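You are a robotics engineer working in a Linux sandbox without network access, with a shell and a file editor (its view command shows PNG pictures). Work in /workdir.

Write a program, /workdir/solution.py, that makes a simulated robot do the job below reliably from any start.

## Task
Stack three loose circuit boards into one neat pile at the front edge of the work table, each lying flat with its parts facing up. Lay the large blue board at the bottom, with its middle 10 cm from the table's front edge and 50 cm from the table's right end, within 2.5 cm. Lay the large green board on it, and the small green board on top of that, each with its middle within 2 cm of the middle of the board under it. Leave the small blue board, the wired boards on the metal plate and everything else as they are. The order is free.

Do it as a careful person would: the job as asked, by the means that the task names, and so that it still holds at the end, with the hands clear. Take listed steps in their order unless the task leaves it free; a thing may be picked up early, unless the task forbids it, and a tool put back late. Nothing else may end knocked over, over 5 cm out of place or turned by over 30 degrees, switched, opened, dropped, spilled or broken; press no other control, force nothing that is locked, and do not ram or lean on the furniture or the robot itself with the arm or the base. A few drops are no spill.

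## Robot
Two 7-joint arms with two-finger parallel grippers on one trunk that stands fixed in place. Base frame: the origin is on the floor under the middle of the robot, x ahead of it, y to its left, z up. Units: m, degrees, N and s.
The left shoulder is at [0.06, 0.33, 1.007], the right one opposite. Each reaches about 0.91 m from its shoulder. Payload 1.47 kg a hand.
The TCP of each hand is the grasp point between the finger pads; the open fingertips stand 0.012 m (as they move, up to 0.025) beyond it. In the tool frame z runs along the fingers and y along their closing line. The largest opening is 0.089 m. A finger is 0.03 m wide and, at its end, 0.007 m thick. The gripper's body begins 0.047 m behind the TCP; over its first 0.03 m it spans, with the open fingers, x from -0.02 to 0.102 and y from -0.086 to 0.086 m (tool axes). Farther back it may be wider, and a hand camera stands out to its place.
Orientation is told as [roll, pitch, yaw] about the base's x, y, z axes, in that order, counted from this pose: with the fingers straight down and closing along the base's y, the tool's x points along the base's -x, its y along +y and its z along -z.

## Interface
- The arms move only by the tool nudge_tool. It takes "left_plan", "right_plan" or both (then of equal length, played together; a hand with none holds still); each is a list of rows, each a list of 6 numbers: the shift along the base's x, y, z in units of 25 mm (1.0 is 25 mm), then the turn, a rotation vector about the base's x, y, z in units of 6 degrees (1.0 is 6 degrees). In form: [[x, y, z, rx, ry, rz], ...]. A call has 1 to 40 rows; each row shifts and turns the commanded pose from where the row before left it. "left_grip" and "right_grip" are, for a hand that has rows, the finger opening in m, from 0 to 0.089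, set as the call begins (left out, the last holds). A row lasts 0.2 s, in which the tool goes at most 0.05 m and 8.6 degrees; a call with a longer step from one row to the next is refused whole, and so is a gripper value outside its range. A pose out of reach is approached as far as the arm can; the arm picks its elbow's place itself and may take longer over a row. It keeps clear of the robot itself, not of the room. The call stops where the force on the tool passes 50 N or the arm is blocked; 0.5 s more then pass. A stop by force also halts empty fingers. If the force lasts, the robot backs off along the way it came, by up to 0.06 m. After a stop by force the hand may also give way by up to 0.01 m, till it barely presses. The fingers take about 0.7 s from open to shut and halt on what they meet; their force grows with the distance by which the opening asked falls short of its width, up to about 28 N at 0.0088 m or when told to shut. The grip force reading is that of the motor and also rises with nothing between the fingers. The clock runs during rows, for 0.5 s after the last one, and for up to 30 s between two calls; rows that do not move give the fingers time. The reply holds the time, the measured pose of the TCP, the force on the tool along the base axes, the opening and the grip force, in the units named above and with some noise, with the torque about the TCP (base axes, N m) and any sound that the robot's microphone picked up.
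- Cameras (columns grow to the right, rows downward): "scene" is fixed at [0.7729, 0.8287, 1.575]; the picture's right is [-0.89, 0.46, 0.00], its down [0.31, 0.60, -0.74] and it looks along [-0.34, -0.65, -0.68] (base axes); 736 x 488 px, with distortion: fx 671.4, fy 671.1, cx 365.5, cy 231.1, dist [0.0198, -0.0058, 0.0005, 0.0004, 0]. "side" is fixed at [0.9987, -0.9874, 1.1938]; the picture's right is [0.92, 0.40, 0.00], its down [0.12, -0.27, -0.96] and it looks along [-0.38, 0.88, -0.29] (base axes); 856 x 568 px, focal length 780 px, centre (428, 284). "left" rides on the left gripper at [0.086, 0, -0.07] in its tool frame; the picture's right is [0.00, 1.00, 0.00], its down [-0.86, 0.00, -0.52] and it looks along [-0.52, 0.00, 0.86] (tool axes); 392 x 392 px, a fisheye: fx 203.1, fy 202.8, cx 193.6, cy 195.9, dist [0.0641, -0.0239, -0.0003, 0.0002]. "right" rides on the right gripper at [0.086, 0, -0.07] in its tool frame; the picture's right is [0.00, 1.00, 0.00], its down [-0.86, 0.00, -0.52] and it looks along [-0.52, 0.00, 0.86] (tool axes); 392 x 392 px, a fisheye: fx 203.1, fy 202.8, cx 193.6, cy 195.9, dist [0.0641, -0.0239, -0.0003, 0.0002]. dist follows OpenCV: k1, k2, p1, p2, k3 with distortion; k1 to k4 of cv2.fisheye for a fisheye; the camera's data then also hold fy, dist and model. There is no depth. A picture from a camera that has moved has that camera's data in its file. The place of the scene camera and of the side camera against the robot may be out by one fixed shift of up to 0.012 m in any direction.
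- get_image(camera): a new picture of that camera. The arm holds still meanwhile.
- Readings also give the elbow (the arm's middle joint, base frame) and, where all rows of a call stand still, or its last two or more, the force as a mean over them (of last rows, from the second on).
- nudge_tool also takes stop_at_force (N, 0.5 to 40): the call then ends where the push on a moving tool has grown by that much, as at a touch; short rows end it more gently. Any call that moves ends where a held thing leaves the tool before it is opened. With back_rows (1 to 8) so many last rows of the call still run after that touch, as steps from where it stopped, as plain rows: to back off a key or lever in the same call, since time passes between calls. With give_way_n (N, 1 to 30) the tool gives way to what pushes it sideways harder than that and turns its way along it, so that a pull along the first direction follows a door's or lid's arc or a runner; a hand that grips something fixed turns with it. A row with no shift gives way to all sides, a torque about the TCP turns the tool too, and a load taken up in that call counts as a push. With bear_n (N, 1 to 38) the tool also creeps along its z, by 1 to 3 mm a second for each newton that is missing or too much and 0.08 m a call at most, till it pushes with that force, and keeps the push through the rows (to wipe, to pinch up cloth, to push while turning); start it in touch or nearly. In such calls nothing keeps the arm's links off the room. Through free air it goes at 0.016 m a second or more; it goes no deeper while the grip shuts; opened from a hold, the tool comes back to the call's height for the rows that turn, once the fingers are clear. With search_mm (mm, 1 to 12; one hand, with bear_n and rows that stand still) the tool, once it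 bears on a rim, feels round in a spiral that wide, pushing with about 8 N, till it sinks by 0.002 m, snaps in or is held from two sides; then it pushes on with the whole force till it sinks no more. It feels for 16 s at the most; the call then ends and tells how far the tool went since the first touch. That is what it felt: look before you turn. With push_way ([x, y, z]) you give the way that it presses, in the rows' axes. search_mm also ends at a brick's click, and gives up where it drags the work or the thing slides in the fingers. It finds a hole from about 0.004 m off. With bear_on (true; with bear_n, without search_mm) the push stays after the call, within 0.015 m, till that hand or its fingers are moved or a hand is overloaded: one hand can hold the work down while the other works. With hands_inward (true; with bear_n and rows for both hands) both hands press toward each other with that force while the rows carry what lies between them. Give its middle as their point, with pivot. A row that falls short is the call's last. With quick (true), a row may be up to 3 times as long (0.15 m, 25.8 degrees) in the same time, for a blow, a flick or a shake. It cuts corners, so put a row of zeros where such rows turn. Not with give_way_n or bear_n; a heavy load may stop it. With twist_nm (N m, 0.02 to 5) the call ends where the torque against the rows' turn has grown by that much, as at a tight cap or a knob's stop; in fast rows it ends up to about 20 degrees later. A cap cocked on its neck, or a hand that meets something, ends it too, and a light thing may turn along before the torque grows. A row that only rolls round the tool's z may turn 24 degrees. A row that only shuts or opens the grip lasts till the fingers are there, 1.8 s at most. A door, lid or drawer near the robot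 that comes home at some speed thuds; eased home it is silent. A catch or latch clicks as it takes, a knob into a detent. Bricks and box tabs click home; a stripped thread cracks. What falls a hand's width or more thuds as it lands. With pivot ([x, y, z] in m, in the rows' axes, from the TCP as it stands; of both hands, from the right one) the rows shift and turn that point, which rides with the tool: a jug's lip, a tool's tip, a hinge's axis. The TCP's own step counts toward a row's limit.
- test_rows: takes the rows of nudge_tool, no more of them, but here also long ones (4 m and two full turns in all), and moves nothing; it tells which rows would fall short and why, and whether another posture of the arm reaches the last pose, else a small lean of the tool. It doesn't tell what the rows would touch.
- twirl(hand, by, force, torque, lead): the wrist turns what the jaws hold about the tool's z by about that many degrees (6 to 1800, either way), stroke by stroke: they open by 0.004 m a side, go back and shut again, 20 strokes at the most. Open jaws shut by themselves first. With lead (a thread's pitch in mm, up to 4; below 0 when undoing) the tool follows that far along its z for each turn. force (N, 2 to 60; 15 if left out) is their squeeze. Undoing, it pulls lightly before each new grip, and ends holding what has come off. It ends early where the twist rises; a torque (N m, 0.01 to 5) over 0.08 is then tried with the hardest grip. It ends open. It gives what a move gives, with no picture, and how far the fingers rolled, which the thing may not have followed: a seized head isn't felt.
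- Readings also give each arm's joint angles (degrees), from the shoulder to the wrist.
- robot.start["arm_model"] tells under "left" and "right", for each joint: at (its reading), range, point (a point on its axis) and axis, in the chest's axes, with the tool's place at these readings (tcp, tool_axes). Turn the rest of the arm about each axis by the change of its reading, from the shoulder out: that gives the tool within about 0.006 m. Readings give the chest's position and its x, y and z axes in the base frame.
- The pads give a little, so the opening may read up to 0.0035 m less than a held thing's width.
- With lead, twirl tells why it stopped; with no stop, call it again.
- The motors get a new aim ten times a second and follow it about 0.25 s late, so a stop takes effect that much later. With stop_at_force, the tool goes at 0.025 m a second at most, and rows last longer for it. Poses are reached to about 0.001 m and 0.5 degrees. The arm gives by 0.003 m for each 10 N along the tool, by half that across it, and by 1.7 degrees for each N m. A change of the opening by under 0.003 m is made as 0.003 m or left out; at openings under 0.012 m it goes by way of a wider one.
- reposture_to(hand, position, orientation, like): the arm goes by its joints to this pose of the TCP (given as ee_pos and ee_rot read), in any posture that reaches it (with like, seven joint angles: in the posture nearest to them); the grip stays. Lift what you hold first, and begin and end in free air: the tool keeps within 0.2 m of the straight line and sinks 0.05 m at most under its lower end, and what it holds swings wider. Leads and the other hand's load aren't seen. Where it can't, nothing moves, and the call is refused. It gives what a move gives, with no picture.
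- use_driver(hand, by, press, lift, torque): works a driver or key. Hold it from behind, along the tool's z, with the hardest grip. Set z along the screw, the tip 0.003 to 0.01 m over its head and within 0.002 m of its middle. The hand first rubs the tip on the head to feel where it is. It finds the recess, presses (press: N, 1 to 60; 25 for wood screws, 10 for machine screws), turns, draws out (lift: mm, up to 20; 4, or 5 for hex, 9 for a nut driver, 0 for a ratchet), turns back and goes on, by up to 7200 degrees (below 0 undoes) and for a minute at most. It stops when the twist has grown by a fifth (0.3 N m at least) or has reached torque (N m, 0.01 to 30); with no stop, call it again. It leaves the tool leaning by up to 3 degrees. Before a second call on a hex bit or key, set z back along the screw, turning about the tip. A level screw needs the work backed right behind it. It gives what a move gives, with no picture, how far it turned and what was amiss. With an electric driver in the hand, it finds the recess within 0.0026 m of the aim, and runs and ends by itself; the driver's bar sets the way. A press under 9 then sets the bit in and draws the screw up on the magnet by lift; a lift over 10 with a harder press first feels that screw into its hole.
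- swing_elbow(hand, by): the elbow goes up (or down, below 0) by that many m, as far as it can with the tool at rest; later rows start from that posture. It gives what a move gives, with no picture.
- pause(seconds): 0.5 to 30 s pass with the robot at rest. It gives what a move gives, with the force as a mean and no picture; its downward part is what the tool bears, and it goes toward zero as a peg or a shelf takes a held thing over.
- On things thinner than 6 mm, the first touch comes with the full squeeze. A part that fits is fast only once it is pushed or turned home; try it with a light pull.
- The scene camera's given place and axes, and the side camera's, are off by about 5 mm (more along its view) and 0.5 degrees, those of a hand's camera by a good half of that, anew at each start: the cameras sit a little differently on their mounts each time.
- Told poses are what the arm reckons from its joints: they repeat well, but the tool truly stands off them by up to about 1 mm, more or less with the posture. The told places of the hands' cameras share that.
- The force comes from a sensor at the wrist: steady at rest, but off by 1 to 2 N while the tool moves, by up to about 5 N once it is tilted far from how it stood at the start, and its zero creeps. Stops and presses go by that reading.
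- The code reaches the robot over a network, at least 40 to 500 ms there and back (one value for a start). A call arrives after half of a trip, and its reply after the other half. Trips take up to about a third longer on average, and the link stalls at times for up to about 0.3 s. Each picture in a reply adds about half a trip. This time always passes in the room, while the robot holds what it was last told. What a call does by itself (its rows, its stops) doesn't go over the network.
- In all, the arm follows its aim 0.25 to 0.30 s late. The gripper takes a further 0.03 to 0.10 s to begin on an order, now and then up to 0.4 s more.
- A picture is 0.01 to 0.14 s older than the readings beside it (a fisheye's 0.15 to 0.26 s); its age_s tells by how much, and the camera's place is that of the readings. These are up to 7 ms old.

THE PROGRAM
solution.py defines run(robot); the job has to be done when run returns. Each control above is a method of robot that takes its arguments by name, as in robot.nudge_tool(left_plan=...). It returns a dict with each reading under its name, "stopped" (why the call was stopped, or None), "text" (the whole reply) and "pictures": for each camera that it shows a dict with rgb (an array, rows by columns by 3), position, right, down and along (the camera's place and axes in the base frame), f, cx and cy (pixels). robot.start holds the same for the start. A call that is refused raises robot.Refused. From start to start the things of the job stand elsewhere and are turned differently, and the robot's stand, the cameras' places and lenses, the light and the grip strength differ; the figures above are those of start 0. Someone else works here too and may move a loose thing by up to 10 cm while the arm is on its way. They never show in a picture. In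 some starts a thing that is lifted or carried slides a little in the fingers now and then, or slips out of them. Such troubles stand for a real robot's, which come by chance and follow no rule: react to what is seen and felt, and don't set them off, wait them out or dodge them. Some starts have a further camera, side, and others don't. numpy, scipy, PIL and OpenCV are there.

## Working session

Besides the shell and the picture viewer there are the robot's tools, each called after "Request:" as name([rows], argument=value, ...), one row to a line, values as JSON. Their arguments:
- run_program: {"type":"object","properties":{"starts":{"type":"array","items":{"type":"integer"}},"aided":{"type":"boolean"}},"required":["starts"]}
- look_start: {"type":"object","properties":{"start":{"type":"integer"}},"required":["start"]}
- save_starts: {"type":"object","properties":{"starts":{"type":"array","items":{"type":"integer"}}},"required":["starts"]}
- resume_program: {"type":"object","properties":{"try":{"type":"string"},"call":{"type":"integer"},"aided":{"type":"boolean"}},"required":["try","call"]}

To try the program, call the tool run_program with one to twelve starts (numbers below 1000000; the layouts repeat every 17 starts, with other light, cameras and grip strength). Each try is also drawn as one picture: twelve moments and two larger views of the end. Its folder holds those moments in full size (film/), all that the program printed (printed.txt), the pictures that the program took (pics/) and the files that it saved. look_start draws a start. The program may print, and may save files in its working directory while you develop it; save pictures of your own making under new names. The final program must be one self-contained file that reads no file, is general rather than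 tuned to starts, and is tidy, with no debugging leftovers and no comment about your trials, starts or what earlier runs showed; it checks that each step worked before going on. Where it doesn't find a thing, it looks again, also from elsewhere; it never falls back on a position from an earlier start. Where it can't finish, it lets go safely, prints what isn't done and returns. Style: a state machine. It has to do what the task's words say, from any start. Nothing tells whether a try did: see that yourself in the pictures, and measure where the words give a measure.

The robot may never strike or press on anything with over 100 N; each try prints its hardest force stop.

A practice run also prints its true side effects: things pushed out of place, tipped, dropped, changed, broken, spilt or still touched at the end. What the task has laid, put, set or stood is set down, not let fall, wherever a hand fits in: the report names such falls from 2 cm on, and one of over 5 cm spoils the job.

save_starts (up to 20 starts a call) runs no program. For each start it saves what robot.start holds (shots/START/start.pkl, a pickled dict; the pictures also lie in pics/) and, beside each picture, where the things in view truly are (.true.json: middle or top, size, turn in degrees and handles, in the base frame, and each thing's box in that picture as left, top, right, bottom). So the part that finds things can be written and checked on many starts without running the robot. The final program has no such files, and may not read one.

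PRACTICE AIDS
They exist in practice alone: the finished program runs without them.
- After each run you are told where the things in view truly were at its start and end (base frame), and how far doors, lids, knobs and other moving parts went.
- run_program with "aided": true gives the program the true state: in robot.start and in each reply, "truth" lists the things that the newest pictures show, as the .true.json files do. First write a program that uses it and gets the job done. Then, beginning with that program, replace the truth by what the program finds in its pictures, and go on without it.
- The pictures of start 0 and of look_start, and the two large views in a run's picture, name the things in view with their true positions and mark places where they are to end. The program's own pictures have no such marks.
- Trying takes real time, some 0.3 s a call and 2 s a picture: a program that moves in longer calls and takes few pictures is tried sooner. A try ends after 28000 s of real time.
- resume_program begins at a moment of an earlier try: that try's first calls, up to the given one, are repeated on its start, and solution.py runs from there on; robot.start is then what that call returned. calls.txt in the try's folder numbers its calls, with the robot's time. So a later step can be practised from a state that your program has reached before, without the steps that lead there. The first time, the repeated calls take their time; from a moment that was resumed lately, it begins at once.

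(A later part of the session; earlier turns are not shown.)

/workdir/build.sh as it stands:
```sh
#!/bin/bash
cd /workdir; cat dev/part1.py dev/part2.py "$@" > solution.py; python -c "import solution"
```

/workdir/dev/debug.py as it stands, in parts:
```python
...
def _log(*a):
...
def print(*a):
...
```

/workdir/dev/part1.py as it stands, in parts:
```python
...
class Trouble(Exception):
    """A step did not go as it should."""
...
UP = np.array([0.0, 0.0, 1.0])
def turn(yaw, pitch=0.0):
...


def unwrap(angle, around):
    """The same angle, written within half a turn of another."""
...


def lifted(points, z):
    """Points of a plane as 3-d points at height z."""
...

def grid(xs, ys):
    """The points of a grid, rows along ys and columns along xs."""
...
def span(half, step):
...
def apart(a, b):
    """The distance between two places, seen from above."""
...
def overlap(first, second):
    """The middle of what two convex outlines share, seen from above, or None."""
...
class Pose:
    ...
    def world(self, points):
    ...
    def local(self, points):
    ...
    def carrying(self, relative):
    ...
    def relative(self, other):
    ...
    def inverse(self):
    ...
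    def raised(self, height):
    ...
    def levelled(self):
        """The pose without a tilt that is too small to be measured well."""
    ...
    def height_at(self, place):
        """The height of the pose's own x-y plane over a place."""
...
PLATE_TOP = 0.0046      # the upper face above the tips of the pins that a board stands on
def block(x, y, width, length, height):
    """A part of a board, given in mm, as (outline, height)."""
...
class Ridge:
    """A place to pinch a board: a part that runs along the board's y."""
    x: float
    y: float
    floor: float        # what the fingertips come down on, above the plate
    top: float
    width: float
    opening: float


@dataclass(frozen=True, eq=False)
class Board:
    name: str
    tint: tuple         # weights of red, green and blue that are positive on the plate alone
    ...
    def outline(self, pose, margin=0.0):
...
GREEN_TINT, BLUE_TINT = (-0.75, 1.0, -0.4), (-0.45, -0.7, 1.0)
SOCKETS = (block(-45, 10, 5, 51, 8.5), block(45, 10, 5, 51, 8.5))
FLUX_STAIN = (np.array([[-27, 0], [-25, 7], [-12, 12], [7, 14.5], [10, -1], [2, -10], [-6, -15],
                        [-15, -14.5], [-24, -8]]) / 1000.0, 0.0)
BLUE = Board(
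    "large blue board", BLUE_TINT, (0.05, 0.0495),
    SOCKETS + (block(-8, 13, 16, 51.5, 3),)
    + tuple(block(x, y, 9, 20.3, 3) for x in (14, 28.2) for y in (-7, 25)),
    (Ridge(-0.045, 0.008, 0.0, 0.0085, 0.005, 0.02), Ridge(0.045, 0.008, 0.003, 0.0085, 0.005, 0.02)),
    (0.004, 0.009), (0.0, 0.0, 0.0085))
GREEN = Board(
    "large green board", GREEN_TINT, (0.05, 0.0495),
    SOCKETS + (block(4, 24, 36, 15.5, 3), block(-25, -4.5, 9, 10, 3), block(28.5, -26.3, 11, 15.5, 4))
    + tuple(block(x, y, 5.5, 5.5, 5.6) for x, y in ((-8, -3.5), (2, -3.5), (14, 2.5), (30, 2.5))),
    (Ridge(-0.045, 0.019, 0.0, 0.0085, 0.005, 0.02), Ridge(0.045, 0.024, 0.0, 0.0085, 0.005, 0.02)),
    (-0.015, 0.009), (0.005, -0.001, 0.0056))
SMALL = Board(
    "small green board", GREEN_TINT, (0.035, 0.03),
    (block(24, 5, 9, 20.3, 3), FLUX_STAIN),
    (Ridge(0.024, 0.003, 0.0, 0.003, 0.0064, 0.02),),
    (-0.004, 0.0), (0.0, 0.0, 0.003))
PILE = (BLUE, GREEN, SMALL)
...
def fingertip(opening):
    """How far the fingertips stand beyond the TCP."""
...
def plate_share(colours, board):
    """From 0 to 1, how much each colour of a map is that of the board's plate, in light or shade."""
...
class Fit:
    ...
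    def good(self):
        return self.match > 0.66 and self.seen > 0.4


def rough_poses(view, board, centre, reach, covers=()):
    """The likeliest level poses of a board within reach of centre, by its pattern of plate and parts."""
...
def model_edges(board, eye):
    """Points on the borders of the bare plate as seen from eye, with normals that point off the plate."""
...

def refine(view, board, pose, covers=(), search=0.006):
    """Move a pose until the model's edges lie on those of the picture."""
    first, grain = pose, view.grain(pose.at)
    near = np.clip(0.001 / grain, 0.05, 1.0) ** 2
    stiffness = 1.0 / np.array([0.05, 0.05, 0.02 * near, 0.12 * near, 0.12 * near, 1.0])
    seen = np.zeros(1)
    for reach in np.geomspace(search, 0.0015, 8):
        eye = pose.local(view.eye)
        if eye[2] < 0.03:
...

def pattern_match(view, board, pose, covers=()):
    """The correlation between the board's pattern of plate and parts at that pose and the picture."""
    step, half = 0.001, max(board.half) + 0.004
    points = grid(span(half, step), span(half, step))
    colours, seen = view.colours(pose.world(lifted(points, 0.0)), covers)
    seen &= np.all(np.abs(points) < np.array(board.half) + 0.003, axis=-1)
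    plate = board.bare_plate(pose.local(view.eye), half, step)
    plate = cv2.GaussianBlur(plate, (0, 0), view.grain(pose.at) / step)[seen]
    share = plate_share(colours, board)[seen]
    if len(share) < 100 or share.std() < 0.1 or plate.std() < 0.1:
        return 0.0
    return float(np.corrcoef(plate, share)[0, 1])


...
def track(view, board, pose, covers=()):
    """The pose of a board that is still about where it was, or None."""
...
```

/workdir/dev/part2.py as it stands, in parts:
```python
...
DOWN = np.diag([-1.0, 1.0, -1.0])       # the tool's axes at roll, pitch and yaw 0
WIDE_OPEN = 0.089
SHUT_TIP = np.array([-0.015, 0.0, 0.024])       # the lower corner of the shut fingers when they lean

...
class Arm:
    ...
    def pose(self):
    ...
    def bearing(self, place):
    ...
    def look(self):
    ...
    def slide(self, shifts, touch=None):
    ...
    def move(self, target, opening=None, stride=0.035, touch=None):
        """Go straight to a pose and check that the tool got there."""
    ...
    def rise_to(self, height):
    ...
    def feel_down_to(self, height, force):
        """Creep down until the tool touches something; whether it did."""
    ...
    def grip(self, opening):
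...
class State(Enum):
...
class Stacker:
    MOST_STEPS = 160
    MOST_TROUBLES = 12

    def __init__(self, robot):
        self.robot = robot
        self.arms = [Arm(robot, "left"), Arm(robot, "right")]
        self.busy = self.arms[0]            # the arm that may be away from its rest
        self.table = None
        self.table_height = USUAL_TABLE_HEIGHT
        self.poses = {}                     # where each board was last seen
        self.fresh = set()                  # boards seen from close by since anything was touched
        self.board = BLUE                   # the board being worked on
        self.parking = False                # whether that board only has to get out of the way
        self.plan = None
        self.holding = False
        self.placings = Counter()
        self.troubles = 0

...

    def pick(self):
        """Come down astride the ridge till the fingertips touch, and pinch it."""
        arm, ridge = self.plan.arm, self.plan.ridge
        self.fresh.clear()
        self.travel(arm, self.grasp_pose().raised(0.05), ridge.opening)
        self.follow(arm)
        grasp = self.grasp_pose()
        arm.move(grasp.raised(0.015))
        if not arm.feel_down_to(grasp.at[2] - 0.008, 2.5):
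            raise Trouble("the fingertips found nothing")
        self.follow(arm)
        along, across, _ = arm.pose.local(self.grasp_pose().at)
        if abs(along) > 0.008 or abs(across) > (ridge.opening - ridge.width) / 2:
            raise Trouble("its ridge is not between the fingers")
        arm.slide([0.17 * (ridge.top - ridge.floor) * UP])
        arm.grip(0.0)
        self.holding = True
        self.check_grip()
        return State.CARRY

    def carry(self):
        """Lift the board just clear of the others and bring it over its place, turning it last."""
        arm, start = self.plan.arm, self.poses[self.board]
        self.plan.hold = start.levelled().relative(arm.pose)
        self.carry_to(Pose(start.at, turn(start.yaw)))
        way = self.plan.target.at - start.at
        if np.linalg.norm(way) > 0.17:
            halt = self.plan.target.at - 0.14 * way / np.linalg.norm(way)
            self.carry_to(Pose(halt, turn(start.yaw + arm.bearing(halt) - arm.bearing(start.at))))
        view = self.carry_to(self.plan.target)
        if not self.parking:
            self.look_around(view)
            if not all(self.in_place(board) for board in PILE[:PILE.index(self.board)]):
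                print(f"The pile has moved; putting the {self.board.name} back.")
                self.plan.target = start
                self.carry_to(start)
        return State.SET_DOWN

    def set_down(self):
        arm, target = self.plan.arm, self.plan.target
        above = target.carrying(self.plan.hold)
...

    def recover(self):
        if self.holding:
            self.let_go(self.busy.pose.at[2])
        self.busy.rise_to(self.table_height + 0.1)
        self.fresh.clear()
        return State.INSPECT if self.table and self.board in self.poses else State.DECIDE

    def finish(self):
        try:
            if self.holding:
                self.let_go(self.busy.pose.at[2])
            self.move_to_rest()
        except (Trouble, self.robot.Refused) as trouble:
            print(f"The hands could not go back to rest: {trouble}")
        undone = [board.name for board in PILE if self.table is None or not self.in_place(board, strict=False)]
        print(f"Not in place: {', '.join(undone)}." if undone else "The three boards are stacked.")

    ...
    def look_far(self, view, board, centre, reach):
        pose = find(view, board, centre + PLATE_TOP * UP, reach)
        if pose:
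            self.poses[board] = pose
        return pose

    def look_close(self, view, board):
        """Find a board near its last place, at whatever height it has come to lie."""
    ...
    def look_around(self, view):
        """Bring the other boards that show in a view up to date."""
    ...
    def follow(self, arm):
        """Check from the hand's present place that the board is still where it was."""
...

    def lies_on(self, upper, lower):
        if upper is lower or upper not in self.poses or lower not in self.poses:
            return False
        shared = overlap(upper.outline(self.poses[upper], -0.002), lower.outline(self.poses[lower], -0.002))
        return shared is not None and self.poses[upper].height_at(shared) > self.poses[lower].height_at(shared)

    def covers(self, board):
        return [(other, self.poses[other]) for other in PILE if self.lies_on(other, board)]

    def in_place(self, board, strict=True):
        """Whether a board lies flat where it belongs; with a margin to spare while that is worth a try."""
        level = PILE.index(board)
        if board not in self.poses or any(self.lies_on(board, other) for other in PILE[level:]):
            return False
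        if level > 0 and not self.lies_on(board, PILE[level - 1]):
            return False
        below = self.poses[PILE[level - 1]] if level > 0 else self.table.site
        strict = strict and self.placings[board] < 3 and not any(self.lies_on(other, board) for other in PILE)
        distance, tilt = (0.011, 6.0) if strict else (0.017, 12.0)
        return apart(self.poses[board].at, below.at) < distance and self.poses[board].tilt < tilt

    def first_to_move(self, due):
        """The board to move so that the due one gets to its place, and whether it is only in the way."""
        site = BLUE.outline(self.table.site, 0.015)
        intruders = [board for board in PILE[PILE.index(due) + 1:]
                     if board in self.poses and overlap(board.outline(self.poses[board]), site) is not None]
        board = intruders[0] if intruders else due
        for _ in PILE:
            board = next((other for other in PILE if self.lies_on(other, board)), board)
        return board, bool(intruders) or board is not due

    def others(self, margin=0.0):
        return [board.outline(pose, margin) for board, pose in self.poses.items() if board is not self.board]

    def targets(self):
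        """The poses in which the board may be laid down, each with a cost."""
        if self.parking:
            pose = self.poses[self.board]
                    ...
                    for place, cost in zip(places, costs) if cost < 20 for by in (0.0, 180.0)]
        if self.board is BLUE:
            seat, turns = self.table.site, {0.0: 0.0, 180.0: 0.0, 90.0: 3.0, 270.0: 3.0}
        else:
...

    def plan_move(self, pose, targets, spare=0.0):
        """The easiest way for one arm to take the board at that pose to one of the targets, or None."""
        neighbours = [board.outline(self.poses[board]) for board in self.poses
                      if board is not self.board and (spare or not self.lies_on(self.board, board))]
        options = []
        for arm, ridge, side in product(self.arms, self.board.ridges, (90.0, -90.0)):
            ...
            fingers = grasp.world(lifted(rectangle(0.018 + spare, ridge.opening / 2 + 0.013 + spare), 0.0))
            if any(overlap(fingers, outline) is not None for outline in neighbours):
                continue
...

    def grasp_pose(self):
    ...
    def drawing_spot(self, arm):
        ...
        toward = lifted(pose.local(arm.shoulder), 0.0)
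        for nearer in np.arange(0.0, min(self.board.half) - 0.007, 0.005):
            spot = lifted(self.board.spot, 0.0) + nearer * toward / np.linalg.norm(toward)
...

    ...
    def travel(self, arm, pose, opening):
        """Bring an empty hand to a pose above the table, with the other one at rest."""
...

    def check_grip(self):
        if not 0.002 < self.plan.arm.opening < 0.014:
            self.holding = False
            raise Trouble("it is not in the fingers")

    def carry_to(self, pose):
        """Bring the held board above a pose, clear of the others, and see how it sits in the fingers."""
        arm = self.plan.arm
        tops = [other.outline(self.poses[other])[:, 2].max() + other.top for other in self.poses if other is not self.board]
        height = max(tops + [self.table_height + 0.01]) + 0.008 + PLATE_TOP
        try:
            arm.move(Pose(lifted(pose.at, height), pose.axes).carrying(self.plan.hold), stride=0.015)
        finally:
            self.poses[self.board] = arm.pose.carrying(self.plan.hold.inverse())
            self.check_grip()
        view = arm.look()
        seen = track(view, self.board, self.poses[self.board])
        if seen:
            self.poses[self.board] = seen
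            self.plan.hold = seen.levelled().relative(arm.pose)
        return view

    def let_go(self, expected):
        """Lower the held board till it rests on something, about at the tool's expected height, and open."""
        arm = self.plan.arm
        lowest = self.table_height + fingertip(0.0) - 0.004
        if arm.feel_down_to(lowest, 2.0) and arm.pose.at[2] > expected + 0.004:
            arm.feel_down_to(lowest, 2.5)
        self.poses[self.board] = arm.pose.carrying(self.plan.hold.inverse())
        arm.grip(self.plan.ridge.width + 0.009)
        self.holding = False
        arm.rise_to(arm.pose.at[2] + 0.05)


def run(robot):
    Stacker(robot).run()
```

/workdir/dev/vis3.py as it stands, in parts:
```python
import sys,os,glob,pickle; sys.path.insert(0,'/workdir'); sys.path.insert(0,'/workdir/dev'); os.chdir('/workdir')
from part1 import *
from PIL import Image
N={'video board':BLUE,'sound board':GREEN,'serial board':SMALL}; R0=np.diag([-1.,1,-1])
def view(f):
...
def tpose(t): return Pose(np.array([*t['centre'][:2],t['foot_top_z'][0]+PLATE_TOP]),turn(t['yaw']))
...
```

View /workdir/pics/o.png

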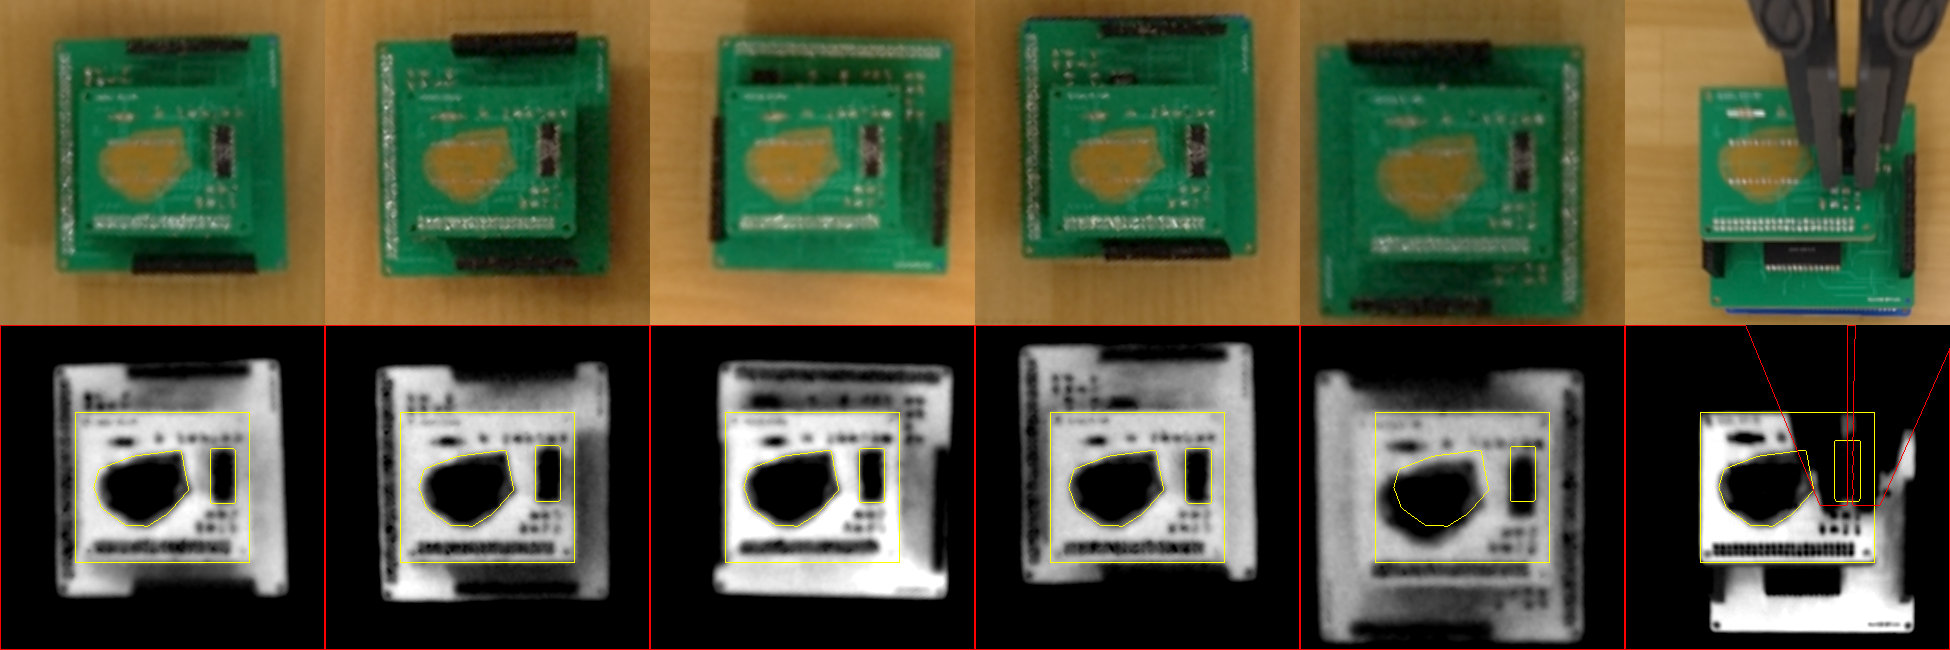

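```bash
cd /workdir; cat > dev/t_all.py <<'EOF'
import sys,os,glob,pickle,importlib; sys.path.insert(0,'/workdir'); sys.path.insert(0,'/workdir/dev'); os.chdir('/workdir')
import part1 as P
from vis3 import *
import dataclasses, collections
def variant(k):
    B=dict(N)
    if 's' in k: B['serial board']=dataclasses.replace(SMALL,parts=SMALL.parts+(block(-1,-24.5,56,4.5,0),))
    if 'l' in k:
        for n in('video board','sound board'): B[n]=dataclasses.replace(N[n],parts=N[n].parts+(block(-1,-44.4,87,4.5,0),))
    return B
B=variant(sys.argv[2] if len(sys.argv)>2 else ''); rng=np.random.default_rng(0); R=collections.defaultdict(list)
for f in sorted(glob.glob(f'runs/{sys.argv[1]}/p*.pkl')):
    if 'measure' in f or 'calib' in f or 'search' in f: continue
    v,D=view(f); n=[k for k in N if N[k].name==D['board']][0]; b=B[n]; t=D['truth'][n]; tp=tpose(t)
    if t['tilt']>1 or apart(tp.at,D['poses'][b.name][0])>0.02: continue
    ong=n=='serial board' and apart(tp.at,D['truth']['sound board']['centre'])<.04
    key=n[:3]+('G' if ong else ' ')+f.split('_')[-1][:4]
    for k in range(2):
        g=Pose(tp.at+rng.normal(size=3)*[.002,.002,.003],turn(tp.yaw+rng.normal()*1.5))
        fit=refine(v,b,g); p=fit.pose
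        w=0
        if k==0:
            fs=[refine(v,b,q) for q in rough_poses(v,b,tp.at,0.12)]
            w=max([x.match for x in fs if x.seen>.4 and (apart(x.pose.at,tp.at)>.004 or abs(unwrap(x.pose.yaw-tp.yaw,0))>5)],default=0)
            if w>.66: print('wrong',f,round(w,2),[(round(x.match,2),round(1e3*apart(x.pose.at,tp.at)),round(unwrap(x.pose.yaw-tp.yaw,0))) for x in fs])
            if not any(x.good and apart(x.pose.at,tp.at)<.005 for x in fs): print('miss',f)
        R[key].append([fit.match,fit.seen,1e3*apart(p.at,tp.at),1e3*(p.at[2]-tp.at[2]),p.tilt,w])
for k in sorted(R):
    a=np.array(R[k]); print('%-9s n%3d match min %.2f med %.2f seen min %.2f xy med %.1f max %4.1f z %5.1f..%4.1f tilt med %.1f max %.1f wrong %.2f'%(k,len(a),a[:,0].min(),np.median(a[:,0]),a[:,1].min(),np.median(a[:,2]),a[:,2].max(),a[:,3].min(),a[:,3].max(),np.median(a[:,4]),a[:,4].max(),a[:,5].max()))
EOF
export OMP_NUM_THREADS=1; (python dev/t_all.py '007*' > /tmp/a.txt & python dev/t_all.py '007*' sl > /tmp/b.txt; wait); cat /tmp/a.txt; echo; cat /tmp/b.txt
```

```text
miss runs/007_start1/p30_right_draw.pkl
wrong runs/007_start4/p31_right_carry.pkl 0.73 [(0.73, 10, 3), (0.56, 18, 179), (0.52, 9, -92), (0.59, 18, 89)]
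miss runs/007_start4/p31_right_carry.pkl
wrong runs/007_start5/p30_right_draw.pkl 0.82 [(0.88, 3, 0), (0.68, 3, 180), (0.82, 8, -90), (0.56, 8, 90)]
wrong runs/007_start6/p23_right_draw.pkl 0.76 [(0.87, 2, 0), (0.52, 10, 90), (0.73, 2, -180), (0.76, 7, -90)]
wrong runs/007_start6/p28_right_carry.pkl 0.78 [(0.78, 10, -3), (0.53, 11, 179), (0.44, 21, 90), (0.78, 10, -3)]
miss runs/007_start6/p28_right_carry.pkl
wrong runs/007_start7/p26_right_draw.pkl 0.74 [(0.82, 2, 0), (0.74, 2, 180), (0.45, 7, 90), (0.39, 11, -90)]
wrong runs/007_start7/p31_right_carry.pkl 0.72 [(0.72, 10, 3), (0.39, 17, -89), (0.55, 19, 179), (0.39, 11, -36)]
miss runs/007_start7/p31_right_carry.pkl
ser carr  n 18 match min 0.75 med 0.83 seen min 0.60 xy med 1.0 max  1.6 z  -7.0.. 2.9 tilt med 0.7 max 7.1 wrong 0.59
ser draw  n 16 match min 0.76 med 0.81 seen min 0.45 xy med 1.3 max  3.2 z  -7.3.. 1.5 tilt med 0.5 max 1.1 wrong 0.82
ser insp  n 36 match min 0.85 med 0.87 seen min 1.00 xy med 1.6 max  3.3 z  -8.6..-0.3 tilt med 0.7 max 1.8 wrong 0.57
ser pick  n 40 match min 0.34 med 0.86 seen min 0.67 xy med 1.2 max  8.0 z  -8.0.. 3.2 tilt med 0.4 max 5.6 wrong 0.62
serGcarr  n 16 match min -0.13 med 0.73 seen min 0.58 xy med 2.9 max 12.6 z -10.5.. 6.3 tilt med 2.5 max 12.7 wrong 0.78
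serGinsp  n 14 match min 0.53 med 0.73 seen min 1.00 xy med 1.4 max  7.1 z -25.9.. 5.3 tilt med 1.2 max 5.4 wrong 0.65
sou carr  n 52 match min 0.78 med 0.85 seen min 0.63 xy med 1.6 max  2.1 z  -5.9.. 4.9 tilt med 0.9 max 2.6 wrong 0.52
sou draw  n  2 match min 0.93 med 0.93 seen min 0.57 xy med 0.9 max  0.9 z   0.9.. 0.9 tilt med 0.7 max 0.7 wrong 0.57
sou insp  n 36 match min 0.81 med 0.89 seen min 1.00 xy med 1.6 max  2.6 z -11.4.. 2.6 tilt med 0.7 max 12.0 wrong 0.36
sou pick  n 40 match min 0.53 med 0.86 seen min 0.84 xy med 1.3 max  5.6 z  -6.6.. 4.0 tilt med 0.4 max 14.9 wrong 0.42
vid carr  n 52 match min 0.50 med 0.79 seen min 0.70 xy med 1.0 max  3.7 z  -4.2.. 4.4 tilt med 0.3 max 13.9 wrong 0.62
vid insp  n 40 match min 0.79 med 0.85 seen min 1.00 xy med 1.7 max  3.6 z  -4.4..-0.2 tilt med 0.4 max 0.8 wrong 0.48
vid pick  n 50 match min 0.70 med 0.81 seen min 0.82 xy med 1.0 max  1.8 z  -4.3.. 0.0 tilt med 0.4 max 1.7 wrong 0.55

miss runs/007_start1/p30_right_draw.pkl
miss runs/007_start3/p26_right_draw.pkl
wrong runs/007_start4/p31_right_carry.pkl 0.67 [(0.67, 10, 3), (0.5, 15, -91), (0.49, 13, 179), (0.58, 18, 89)]
miss runs/007_start4/p31_right_carry.pkl
wrong runs/007_start6/p28_right_carry.pkl 0.76 [(0.76, 9, -3), (0.43, 21, 90), (0.43, 5, -91), (0.41, 50, -100)]
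miss runs/007_start6/p28_right_carry.pkl
wrong runs/007_start7/p31_right_carry.pkl 0.68 [(0.68, 10, 3), (0.51, 15, -91), (0.47, 14, 178), (0.58, 17, 89)]
miss runs/007_start7/p31_right_carry.pkl
ser carr  n 18 match min 0.42 med 0.83 seen min 0.56 xy med 1.0 max  7.2 z  -7.0.. 7.8 tilt med 0.8 max 8.5 wrong 0.58
ser draw  n 16 match min 0.81 med 0.85 seen min 0.39 xy med 1.3 max  3.3 z  -7.3.. 1.7 tilt med 1.0 max 1.7 wrong 0.59
ser insp  n 36 match min 0.88 med 0.89 seen min 1.00 xy med 1.6 max  3.3 z  -8.8..-0.2 tilt med 0.6 max 1.5 wrong 0.57
ser pick  n 40 match min 0.10 med 0.84 seen min 0.63 xy med 1.2 max  8.0 z  -8.0.. 3.1 tilt med 0.4 max 10.3 wrong 0.57
serGcarr  n 16 match min -0.04 med 0.77 seen min 0.55 xy med 2.5 max 11.0 z  -4.8.. 7.2 tilt med 1.5 max 8.7 wrong 0.76
serGinsp  n 14 match min 0.75 med 0.79 seen min 1.00 xy med 1.3 max  3.0 z  -5.7.. 2.0 tilt med 1.3 max 3.6 wrong 0.55
sou carr  n 52 match min 0.79 med 0.87 seen min 0.59 xy med 1.4 max  1.9 z  -4.8.. 4.8 tilt med 0.8 max 4.1 wrong 0.55
sou draw  n  2 match min 0.93 med 0.93 seen min 0.46 xy med 0.8 max  0.8 z   1.0.. 1.0 tilt med 0.6 max 0.7 wrong 0.50
sou insp  n 36 match min 0.73 med 0.91 seen min 1.00 xy med 1.6 max  2.6 z -11.0.. 2.3 tilt med 0.6 max 12.2 wrong 0.44
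sou pick  n 40 match min 0.36 med 0.88 seen min 0.77 xy med 1.2 max  2.5 z  -6.8.. 4.0 tilt med 0.4 max 10.5 wrong 0.49
vid carr  n 52 match min 0.46 med 0.79 seen min 0.67 xy med 1.1 max  3.6 z  -4.3.. 4.4 tilt med 0.5 max 13.0 wrong 0.51
vid insp  n 40 match min 0.81 med 0.85 seen min 1.00 xy med 1.7 max  3.6 z  -4.5..-0.1 tilt med 0.5 max 1.1 wrong 0.51
vid pick  n 50 match min 0.70 med 0.78 seen min 0.78 xy med 1.0 max  1.7 z  -4.3.. 2.5 tilt med 0.4 max 6.1 wrong 0.51
```

```bash
cd /workdir; python - <<'EOF'
s=open('dev/part1.py').read()
s=s.replace("SOCKETS = (block(-45, 10, 5, 51, 8.5), block(45, 10, 5, 51, 8.5))","SOCKETS_AND_PADS = (block(-45, 10, 5, 51, 8.5), block(45, 10, 5, 51, 8.5), block(-1, -44.4, 87, 4.5, 0))").replace("    SOCKETS + ","    SOCKETS_AND_PADS + ").replace("(block(24, 5, 9, 20.3, 3), FLUX_STAIN)","(block(24, 5, 9, 20.3, 3), block(-1, -24.5, 56, 4.5, 0), FLUX_STAIN)")
a=s.index("def refine("); b=s.index("def pattern_match")
s=s[:a]+'''def edge_responses(view, board, pose, covers, reach):
    """The model's edges, which of them show, and how steeply the plate's colour ends at offsets across them."""
    eye, grain = pose.local(view.eye), view.grain(pose.at)
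    points, normals = model_edges(board, eye)
    offsets = span(reach + grain, grain / 3)
    colours, visible = view.colours(pose.world(lifted(points[:, None] + offsets[:, None] * normals[:, None], 0.0)), covers)
    fall = -gaussian_filter1d(colours @ np.float32(board.tint), 2.0, axis=1, order=1, mode="nearest") * visible
    return points, normals, visible[:, np.abs(offsets) < 1.5 * grain].all(axis=1), offsets, fall


def best_shift(view, board, pose, covers):
    """The pose shifted in its plane to where the picture's edges agree most with the model's."""
    _, normals, _, offsets, fall = edge_responses(view, board, pose, covers, 0.009)
    shifts = grid(span(0.006, 0.001), span(0.006, 0.001)).reshape(-1, 2)
    index = np.clip(np.searchsorted(offsets, shifts @ normals.T), 0, len(offsets) - 1)
    agreement = np.tanh(fall / (np.percentile(fall.max(axis=1), 60) + 1e-6))[np.arange(len(normals)), index].sum(axis=1)
    return Pose(pose.world(lifted(shifts[np.argmax(agreement)], 0.0)), pose.axes)


def fit_edges(view, board, pose, covers, free):
    """Move a pose until the model's edges lie on those of the picture; out of its plane only if free."""
    first, grain = pose, view.grain(pose.at)
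    play = np.clip(0.001 / grain, 0.05, 1.0) ** 2 if free else 1e-4
    stiffness = 1.0 / np.array([0.05, 0.05, 0.02 * play, 0.12 * play, 0.12 * play, 1.0])
    for reach in np.geomspace(0.004, 0.0015, 6 if free else 3):
        eye = pose.local(view.eye)
        if eye[2] < 0.03:
            return Fit(first, 0.0, 0.0)
        points, normals, seen, offsets, fall = edge_responses(view, board, pose, covers, reach)
        if seen.sum() < 20:
            return Fit(first, 0.0, 0.0)
        peak = np.argmax((fall * np.exp(-0.5 * (offsets / reach) ** 2))[:, 1:-1], axis=1) + 1
        before, strength, after = (fall[np.arange(len(peak)), peak + i] for i in (-1, 0, 1))
        shift = offsets[peak] + grain / 3 * np.clip((after - before) / np.maximum(4 * strength - 2 * (before + after), 1e-6), -1, 1)
        trust = np.clip(strength / (np.percentile(strength[seen], 70) + 1e-6), 0.0, 1.0) ** 2 * seen
        rise = np.sum(normals * (points - eye[:2]), axis=1) / eye[2]
        lever = points[:, 0] * normals[:, 1] - points[:, 1] * normals[:, 0]
        effect = np.column_stack([normals, rise, rise * points[:, 1], -rise * points[:, 0], lever])
        so_far = np.concatenate([pose.axes.T @ (pose.at - first.at), Rotation.from_matrix(first.axes.T @ pose.axes).as_rotvec()])
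        change = np.zeros(6)
        for tolerance in (reach, reach / 2, reach / 3):
            weight = np.sqrt(trust) / (1.0 + ((shift - effect @ change) / tolerance) ** 2) / (2 * grain)
            change = np.linalg.lstsq(np.vstack([effect * weight[:, None], np.diag(stiffness)]),
                                     np.concatenate([shift * weight, -so_far * stiffness]), rcond=None)[0]
        pose = pose.carrying(Pose(change[:3], Rotation.from_rotvec(change[3:]).as_matrix()))
    return Fit(pose, pattern_match(view, board, pose, covers), float(seen.mean()))


def refine(view, board, pose, covers=()):
    """Fit a board near a pose, changing its height and tilt only where that matches clearly better."""
    if pose.local(view.eye)[2] < 0.03:
        return Fit(pose, 0.0, 0.0)
    flat = fit_edges(view, board, best_shift(view, board, pose, covers), covers, free=False)
    free = fit_edges(view, board, flat.pose, covers, free=True)
    return free if free.match > flat.match + 0.01 else flat


'''+s[b:]
s=s.replace("self.seen > 0.4","self.seen > 0.33")
open('dev/part1.py','w').write(s)
EOF
export OMP_NUM_THREADS=1; sed -i 's/x.seen>.4/x.seen>.33/' dev/t_all.py; (python dev/t_all.py '007*' > /tmp/a.txt & (cd dev; python t_scene.py scene 0 57 > /tmp/b.txt); wait); cat /tmp/a.txt; python - <<'EOF'
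import re
L=open('/tmp/b.txt').read()
print('MISS',L.count('MISS'),'true',sorted(map(float,re.findall(r'(\d\.\d\d)/',L)))[:6],'wrong',sorted(map(float,re.findall(r'w(\d\.\d\d)',L)))[-6:])
EOF
```

```text
miss runs/007_start1/p30_right_draw.pkl
wrong runs/007_start6/p23_right_draw.pkl 0.68 [(0.68, 9, -179), (0.56, 12, -90), (0.85, 2, 0), (0.46, 10, 90)]
ser carr  n 18 match min 0.80 med 0.85 seen min 0.55 xy med 1.0 max  3.5 z  -7.0.. 2.7 tilt med 0.8 max 1.9 wrong 0.58
ser draw  n 16 match min 0.81 med 0.85 seen min 0.39 xy med 1.3 max  3.4 z  -7.3.. 1.7 tilt med 1.0 max 1.7 wrong 0.68
ser insp  n 36 match min 0.88 med 0.89 seen min 1.00 xy med 1.6 max  3.3 z -11.7..-0.2 tilt med 0.6 max 1.6 wrong 0.57
ser pick  n 40 match min 0.30 med 0.84 seen min 0.63 xy med 1.2 max  8.0 z  -8.0.. 3.1 tilt med 0.3 max 5.9 wrong 0.57
serGcarr  n 16 match min 0.03 med 0.77 seen min 0.54 xy med 2.2 max  7.1 z  -4.9.. 5.2 tilt med 0.7 max 3.3 wrong 0.59
serGinsp  n 14 match min 0.74 med 0.79 seen min 1.00 xy med 1.4 max  3.6 z  -6.8.. 7.0 tilt med 0.0 max 2.4 wrong 0.55
sou carr  n 52 match min 0.79 med 0.87 seen min 0.59 xy med 1.4 max  1.9 z  -4.6.. 4.8 tilt med 0.7 max 4.1 wrong 0.50
sou draw  n  2 match min 0.93 med 0.93 seen min 0.45 xy med 1.2 max  1.6 z   1.0.. 3.1 tilt med 0.3 max 0.6 wrong 0.47
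sou insp  n 36 match min 0.89 med 0.91 seen min 1.00 xy med 1.5 max  2.6 z  -7.6.. 2.3 tilt med 0.5 max 1.3 wrong 0.44
sou pick  n 40 match min 0.83 med 0.88 seen min 0.77 xy med 1.2 max  2.0 z  -6.7.. 3.9 tilt med 0.3 max 3.0 wrong 0.43
vid carr  n 52 match min 0.66 med 0.79 seen min 0.67 xy med 1.1 max  4.0 z  -4.1.. 3.3 tilt med 0.3 max 5.3 wrong 0.51
vid insp  n 40 match min 0.81 med 0.85 seen min 1.00 xy med 1.7 max  3.6 z  -7.5.. 0.6 tilt med 0.2 max 1.1 wrong 0.48
vid pick  n 50 match min 0.49 med 0.78 seen min 0.75 xy med 1.0 max  8.3 z  -5.2.. 6.8 tilt med 0.2 max 4.8 wrong 0.51
MISS 0 true [0.73, 0.74, 0.76, 0.76, 0.76, 0.76] wrong [0.58, 0.59, 0.6, 0.61, 0.61, 0.63]
```

```bash
cd /workdir; python - <<'EOF'
s=open('dev/part1.py').read()
s=s.replace('''    plate = cv2.GaussianBlur(plate, (0, 0), view.grain(pose.at) / step)[seen]
    share = plate_share(colours, board)[seen]
''','''    plate = cv2.GaussianBlur(plate, (0, 0), np.hypot(view.grain(pose.at) / step, 1.0))[seen]
    share = cv2.GaussianBlur(plate_share(colours, board), (0, 0), 1.0)[seen]
''')
open('dev/part1.py','w').write(s)
s=s.replace('''        trust = np.clip(strength''','''        shift += 0.5 * grain * np.any(np.abs(points) > np.array(board.half) - 0.001, axis=1)
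        trust = np.clip(strength''')
import os; os.makedirs('/tmp/v2',exist_ok=True); open('/tmp/v2/part1.py','w').write(s)
EOF
sed -i 's/z %5.1f..%4.1f tilt/z %5.1f %4.1f %4.1f tilt/; s/a\[:,3\].min(),a/a[:,3].min(),np.median(a[:,3]),a/' dev/t_all.py
sed "s#^import part1 as P#sys.path.insert(0,'/tmp/v2'); import part1 as P#" dev/t_all.py > /tmp/t2.py
export OMP_NUM_THREADS=1; (python dev/t_all.py '007*' > /tmp/a.txt & python /tmp/t2.py '007*' > /tmp/b.txt; wait); cat /tmp/a.txt; echo; cat /tmp/b.txt
```

```text
miss runs/007_start1/p30_right_draw.pkl
wrong runs/007_start6/p23_right_draw.pkl 0.71 [(0.71, 9, -179), (0.59, 12, -90), (0.88, 2, 0), (0.48, 10, 90)]
ser carr  n 18 match min 0.82 med 0.88 seen min 0.55 xy med 1.0 max  3.5 z  -7.0 -3.2  2.7 tilt med 0.8 max 1.9 wrong 0.59
ser draw  n 16 match min 0.82 med 0.88 seen min 0.39 xy med 1.3 max  3.4 z  -7.3 -3.8  1.7 tilt med 1.0 max 1.7 wrong 0.71
ser insp  n 36 match min 0.89 med 0.91 seen min 1.00 xy med 1.6 max  3.3 z -11.7 -5.3  0.2 tilt med 0.6 max 1.6 wrong 0.58
ser pick  n 40 match min 0.29 med 0.87 seen min 0.63 xy med 1.2 max  8.0 z  -8.0 -3.2  3.1 tilt med 0.3 max 5.9 wrong 0.59
serGcarr  n 16 match min -0.01 med 0.80 seen min 0.56 xy med 2.2 max  7.1 z  -4.9 -0.5  5.2 tilt med 0.5 max 2.0 wrong 0.61
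serGinsp  n 14 match min 0.76 med 0.81 seen min 1.00 xy med 1.4 max  3.6 z  -6.8 -0.4  7.0 tilt med 0.0 max 2.4 wrong 0.57
sou carr  n 52 match min 0.83 med 0.90 seen min 0.59 xy med 1.4 max  1.9 z  -4.6 -1.9  4.8 tilt med 0.6 max 4.1 wrong 0.53
sou draw  n  2 match min 0.95 med 0.95 seen min 0.45 xy med 1.2 max  1.6 z   1.0  2.0  3.1 tilt med 0.3 max 0.6 wrong 0.50
sou insp  n 36 match min 0.91 med 0.93 seen min 1.00 xy med 1.5 max  2.6 z  -7.6 -3.1  2.3 tilt med 0.5 max 1.3 wrong 0.46
sou pick  n 40 match min 0.87 med 0.90 seen min 0.77 xy med 1.2 max  2.0 z  -6.7 -2.2  5.0 tilt med 0.2 max 3.0 wrong 0.44
vid carr  n 52 match min 0.70 med 0.84 seen min 0.67 xy med 1.1 max  4.0 z  -4.1 -0.9  3.3 tilt med 0.3 max 5.1 wrong 0.54
vid insp  n 40 match min 0.84 med 0.88 seen min 1.00 xy med 1.7 max  3.6 z  -7.5 -2.8  0.6 tilt med 0.1 max 0.9 wrong 0.51
vid pick  n 50 match min 0.51 med 0.82 seen min 0.75 xy med 1.0 max  8.3 z  -5.2 -2.0  6.8 tilt med 0.2 max 4.8 wrong 0.53

miss runs/007_start1/p30_right_draw.pkl
wrong runs/007_start1/p34_right_carry.pkl 0.84 [(0.87, 1, 0), (0.57, 11, -92), (0.84, 4, -1), (0.41, 43, -179)]
wrong runs/007_start6/p23_right_draw.pkl 0.71 [(0.71, 9, -180), (0.6, 12, -90), (0.86, 2, 0), (0.49, 10, 90)]
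ser carr  n 18 match min 0.81 med 0.86 seen min 0.56 xy med 1.3 max  3.4 z  -5.9 -2.2  3.7 tilt med 0.7 max 1.2 wrong 0.84
ser draw  n 16 match min 0.80 med 0.85 seen min 0.39 xy med 1.3 max  3.4 z  -5.9 -2.4  2.9 tilt med 0.4 max 1.0 wrong 0.71
ser insp  n 36 match min 0.85 med 0.88 seen min 1.00 xy med 1.5 max  3.0 z -11.7 -2.7  3.1 tilt med 0.3 max 1.5 wrong 0.57
ser pick  n 40 match min 0.29 med 0.86 seen min 0.63 xy med 1.3 max  6.7 z  -6.4 -2.8  4.1 tilt med 0.3 max 5.8 wrong 0.59
serGcarr  n 16 match min 0.01 med 0.78 seen min 0.56 xy med 2.8 max 10.2 z  -4.8 -0.5  6.7 tilt med 0.9 max 6.2 wrong 0.61
serGinsp  n 14 match min 0.76 med 0.81 seen min 1.00 xy med 1.4 max  3.6 z  -6.8 -0.4  7.0 tilt med 0.0 max 5.6 wrong 0.57
sou carr  n 52 match min 0.83 med 0.90 seen min 0.58 xy med 1.6 max  2.8 z  -4.6 -1.0  5.4 tilt med 0.9 max 4.2 wrong 0.53
sou draw  n  2 match min 0.95 med 0.95 seen min 0.45 xy med 1.3 max  1.5 z   1.7  2.4  3.1 tilt med 0.1 max 0.3 wrong 0.51
sou insp  n 36 match min 0.89 med 0.92 seen min 1.00 xy med 1.2 max  2.6 z  -5.8 -2.0  3.9 tilt med 0.0 max 1.4 wrong 0.46
sou pick  n 40 match min 0.86 med 0.90 seen min 0.77 xy med 1.4 max  3.7 z  -5.6 -1.5  5.0 tilt med 0.1 max 2.9 wrong 0.44
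vid carr  n 52 match min 0.69 med 0.83 seen min 0.67 xy med 1.2 max  4.3 z  -3.7 -0.9  3.8 tilt med 0.2 max 5.1 wrong 0.54
vid insp  n 40 match min 0.82 med 0.87 seen min 1.00 xy med 1.5 max  3.3 z  -7.5 -1.5  2.1 tilt med 0.0 max 0.8 wrong 0.52
vid pick  n 50 match min 0.52 med 0.82 seen min 0.74 xy med 1.1 max  8.2 z  -5.2 -1.2  6.2 tilt med 0.2 max 4.9 wrong 0.53
```

```bash
cd /workdir; python - <<'EOF'
s=open('dev/part1.py').read()
s=s.replace("self.match > 0.66","self.match > 0.68")
s=s.replace("(0.0, 0.0, 0.0085))","(0.0, 0.0, 0.0075))").replace("(0.005, -0.001, 0.0056))","(0.005, -0.001, 0.0055))")
s=s.replace('''    width: float
    opening: float
''','''    width: float

    @property
    def hover(self):
        """How far the fingertips stay off the floor while they pinch."""
        return 0.17 * (self.top - self.floor)
''').replace(", 0.005, 0.02)",", 0.005)").replace(", 0.0064, 0.02)",", 0.0064)")
open('dev/part1.py','w').write(s)

s=open('dev/part2.py').read()
s=s.replace("WIDE_OPEN = 0.089\n","WIDE_OPEN, ASTRIDE = 0.089, 0.02        # openings to look past the fingers, and to come down on a ridge\n")
s=s.replace("ridge.opening","ASTRIDE")
s=s.replace("MOST_TROUBLES = 12","MOST_TROUBLES = 24").replace("MOST_STEPS = 160","MOST_STEPS = 300")
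s=s.replace('''        self.board = BLUE                   #''','''        self.laid = set()                   # boards that were set down on the pile and met it at the right height
        self.lifted = []                    # the boards in the order in which they were last lifted
        self.board = BLUE                   #''')
a=s.index("    def pick(self)"); b=s.index("    def recover(self)")
s=s[:a]+'''    def pick(self):
        """Come down astride the ridge till the fingertips touch, and pinch it."""
        arm, ridge = self.plan.arm, self.plan.ridge
        self.fresh.clear()
        self.travel(arm, self.grasp_pose().raised(0.05), ASTRIDE)
        self.follow(arm)
        grasp = self.grasp_pose()
        arm.move(grasp.raised(0.018))
        if not arm.feel_down_to(grasp.at[2] - 0.012, 2.5):
            raise Trouble("the fingertips found nothing")
        self.follow(arm)
        along, across, down = arm.pose.local(self.grasp_pose().at)
        if abs(along) > 0.008 or abs(across) > (ASTRIDE - ridge.width) / 2 or down > 0.011:
            raise Trouble("its ridge is not between the fingers")
        plate_height = arm.pose.at[2] - self.plan.hold.at[2]
        arm.slide([ridge.hover * UP])
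        arm.grip(0.0)
        self.laid.discard(self.board)
        self.check_grip()
        if not any(self.lies_on(self.board, other) for other in PILE):
            self.table_height = plate_height - PLATE_TOP
        self.lifted = [board for board in self.lifted if board is not self.board] + [self.board]
        return State.CARRY

    def carry(self):
        """Lift the board just clear of the others and bring it over its place, turning it last."""
        arm, start = self.plan.arm, self.poses[self.board]
        self.note_hold()
        self.carry_to(Pose(start.at, turn(start.yaw)))
        way = self.plan.target.at - start.at
        if np.linalg.norm(way) > 0.17:
            halt = self.plan.target.at - 0.14 * way / np.linalg.norm(way)
            self.carry_to(Pose(halt, turn(start.yaw + arm.bearing(halt) - arm.bearing(start.at))))
        view = self.carry_to(self.plan.target)
        if not self.parking:
            self.look_around(view)
            if not all(self.in_place(board) for board in PILE[:PILE.index(self.board)]):
                print(f"The pile has moved; putting the {self.board.name} back.")
                self.plan.target, self.parking = Pose(start.at, turn(start.yaw)), True
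                self.carry_to(self.plan.target)
        return State.SET_DOWN

    def set_down(self):
        """Make up for any slide in the fingers, and lower the board till it rests."""
        self.hold_above(self.plan.target)
        too_high = self.let_go(self.height_in_pile(self.board) if not self.parking else self.table_height + PLATE_TOP)
        if not self.parking:
            self.placings[self.board] += 1
            self.laid.add(self.board)
            if abs(too_high) > 0.007:
                self.laid -= set(PILE[max(PILE.index(self.board) - (too_high < 0), 0):])
                raise Trouble("it did not come to rest at the right height")
        print(f"Laid the {self.board.name} down at {self.poses[self.board].at[:2].round(3)}.")
        return State.INSPECT

'''+s[b:]
s=s.replace("self.let_go(self.busy.pose.at[2])","self.let_go(self.table_height + PLATE_TOP)")
s=s.replace("not self.in_place(board, strict=False)]","not self.in_place(board, strict=False)]").replace("if self.table is None or not self.in_place(board, strict=False)]","if not self.in_place(board, strict=False)]")
s=s.replace('''            if pose:
                self.poses[board] = pose
            elif stray is not None:
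                last.at = last.at + (stray - last.at) / 2
''','''            if pose and not (covers and apart(pose.at, last.at) < 0.005):
                self.poses[board] = pose
            elif stray is not None:
                last.at = last.at + (stray - last.at) / 2
''')
a=s.index("    def lies_on(self"); b=s.index("    def first_to_move")
s=s[:a]+'''    def lies_on(self, upper, lower):
        """Whether two boards overlap with that one on top; in doubt, the one lifted later is."""
        if upper is lower or upper not in self.poses or lower not in self.poses:
            return False
        shared = overlap(upper.outline(self.poses[upper], -0.002), lower.outline(self.poses[lower], -0.002))
        if shared is None:
            return False
        rank = {board: place for place, board in enumerate(self.lifted, 1)}
        gap = self.poses[upper].height_at(shared) - self.poses[lower].height_at(shared)
        return gap + 0.005 * np.sign(rank.get(upper, 0) - rank.get(lower, 0)) > 0.0

    def covers(self, board):
        return [(other, self.poses[other]) for other in PILE if self.lies_on(other, board)]

    def height_in_pile(self, board):
        return self.table_height + PLATE_TOP + sum(below.seat[2] + PLATE_TOP for below in PILE[:PILE.index(board)])

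    def seat(self, board):
        """Where a board belongs: on the table's site, or on the parts of the board under it."""
        if board is BLUE:
            return Pose(lifted(self.table.site.at, self.height_in_pile(board)), self.table.site.axes)
        base = PILE[PILE.index(board) - 1]
        return Pose(lifted(self.poses[base].world(base.seat), self.height_in_pile(board)), turn(self.poses[base].yaw))

    def in_place(self, board, strict=True):
        """Whether a board lies flat where it belongs; with much to spare while that is worth a new try."""
        level = PILE.index(board)
        if board not in self.laid or any(needed not in self.poses for needed in PILE[:level + 1]):
            return False
        pose, below = self.poses[board], self.poses[PILE[level - 1]] if level else self.table.site
        if strict and self.placings[board] < 3 and not self.covers(board):
            return apart(pose.at, self.seat(board).at) < 0.008 and pose.tilt < 7.0
        return apart(pose.at, below.at) < 0.017 and pose.tilt < 12.0

'''+s[b:]
a=s.index("        if self.board is BLUE:\n            seat, turns"); b=s.index("    def plan_move")
s=s[:a]+'''        return [(self.seat(self.board).carrying(Pose(np.zeros(3), turn(by))), cost)
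                for by, cost in self.TURNS_IN_PILE[self.board].items()]

'''+s[b:]
s=s.replace('''    MOST_TROUBLES = 24
''','''    MOST_TROUBLES = 24
    TURNS_IN_PILE = {                       # against what lies under the board, each with a cost
        BLUE: {0.0: 0.0, 180.0: 0.0, 90.0: 3.0, 270.0: 3.0},
        GREEN: {0.0: 0.0, 180.0: 0.5, 90.0: 5.0, 270.0: 5.0},
        SMALL: {0.0: 0.3, 180.0: 0.3, 90.0: 0.0, 270.0: 0.0}}
''')
s=s.replace('''        neighbours = [board.outline(self.poses[board]) for board in self.poses
                      if board is not self.board and (spare or not self.lies_on(self.board, board))]
''','''        neighbours = [(board.outline(other), other.at[2] + board.top - 0.008
                       if self.lies_on(self.board, board) and not spare else np.inf)
                      for board, other in self.poses.items() if board is not self.board]
''').replace('''            if any(overlap(fingers, outline) is not None for outline in neighbours):''','''            tips = grasp.at[2] - fingertip(ASTRIDE)
            if any(top > tips and overlap(fingers, outline) is not None for outline, top in neighbours):''')
a=s.index("    def check_grip(self)"); b=s.index("def run(robot)")
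s=s[:a]+'''    def check_grip(self):
        self.holding = 0.002 < self.plan.arm.opening < 0.014
        if not self.holding:
            raise Trouble("it is not in the fingers")

    def note_hold(self):
        """Take from the board's seen pose how it sits in the fingers; how deep it sits was felt."""
        hold, ridge = self.poses[self.board].levelled().relative(self.plan.arm.pose), self.plan.ridge
        self.plan.hold = Pose(lifted(hold.at, ridge.floor + ridge.hover + fingertip(0.0)), hold.axes)

    def hold_above(self, pose):
        """Bring the held board above a pose, just clear of the other boards."""
        arm = self.plan.arm
        others = [board for board in self.poses if board is not self.board]
        tallest = max((sum(PLATE_TOP + board.top for board in others if board is top or self.lies_on(top, board))
                       for top in others), default=0.0)
        height = self.table_height + max(tallest, 0.012) + 0.008 + PLATE_TOP
        try:
            arm.move(Pose(lifted(pose.at, height), pose.axes).carrying(self.plan.hold), stride=0.015)
        finally:
            self.poses[self.board] = arm.pose.carrying(self.plan.hold.inverse())
            self.check_grip()

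    def carry_to(self, pose):
        """Bring the held board above a pose and see how it sits in the fingers there."""
        self.hold_above(pose)
        view = self.plan.arm.look()
        seen = track(view, self.board, self.poses[self.board])
        if seen:
            self.poses[self.board] = seen
            self.note_hold()
        return view

    def let_go(self, expected):
        """Lower the held board till it rests, and open; how far above the expected height it came to rest."""
        arm = self.plan.arm
        lowest = self.table_height + fingertip(0.0) - 0.006
        for force in (2.0, 2.5):
            arm.feel_down_to(lowest, force)
            self.poses[self.board] = arm.pose.carrying(self.plan.hold.inverse())
            if self.poses[self.board].at[2] < expected + 0.004:
                break
        self.check_grip()
        arm.grip(self.plan.ridge.width + 0.009)
        self.holding = False
        arm.rise_to(arm.pose.at[2] + 0.05)
        return self.poses[self.board].at[2] - expected


'''+s[b:]
open('dev/part2.py','w').write(s)
d=open('dev/debug.py').read()
d=d.replace("def run(robot):","""_lg=Stacker.let_go
def _lg2(s,e):
    r=_lg(s,e); _log('  rest %s %.1f table %.4f'%(s.board.name,1e3*r,s.table_height)); return r
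Stacker.let_go=_lg2
def run(robot):""")
open('dev/debug.py','w').write(d)
EOF
./build.sh dev/debug.py
```

```text
(no output)
```

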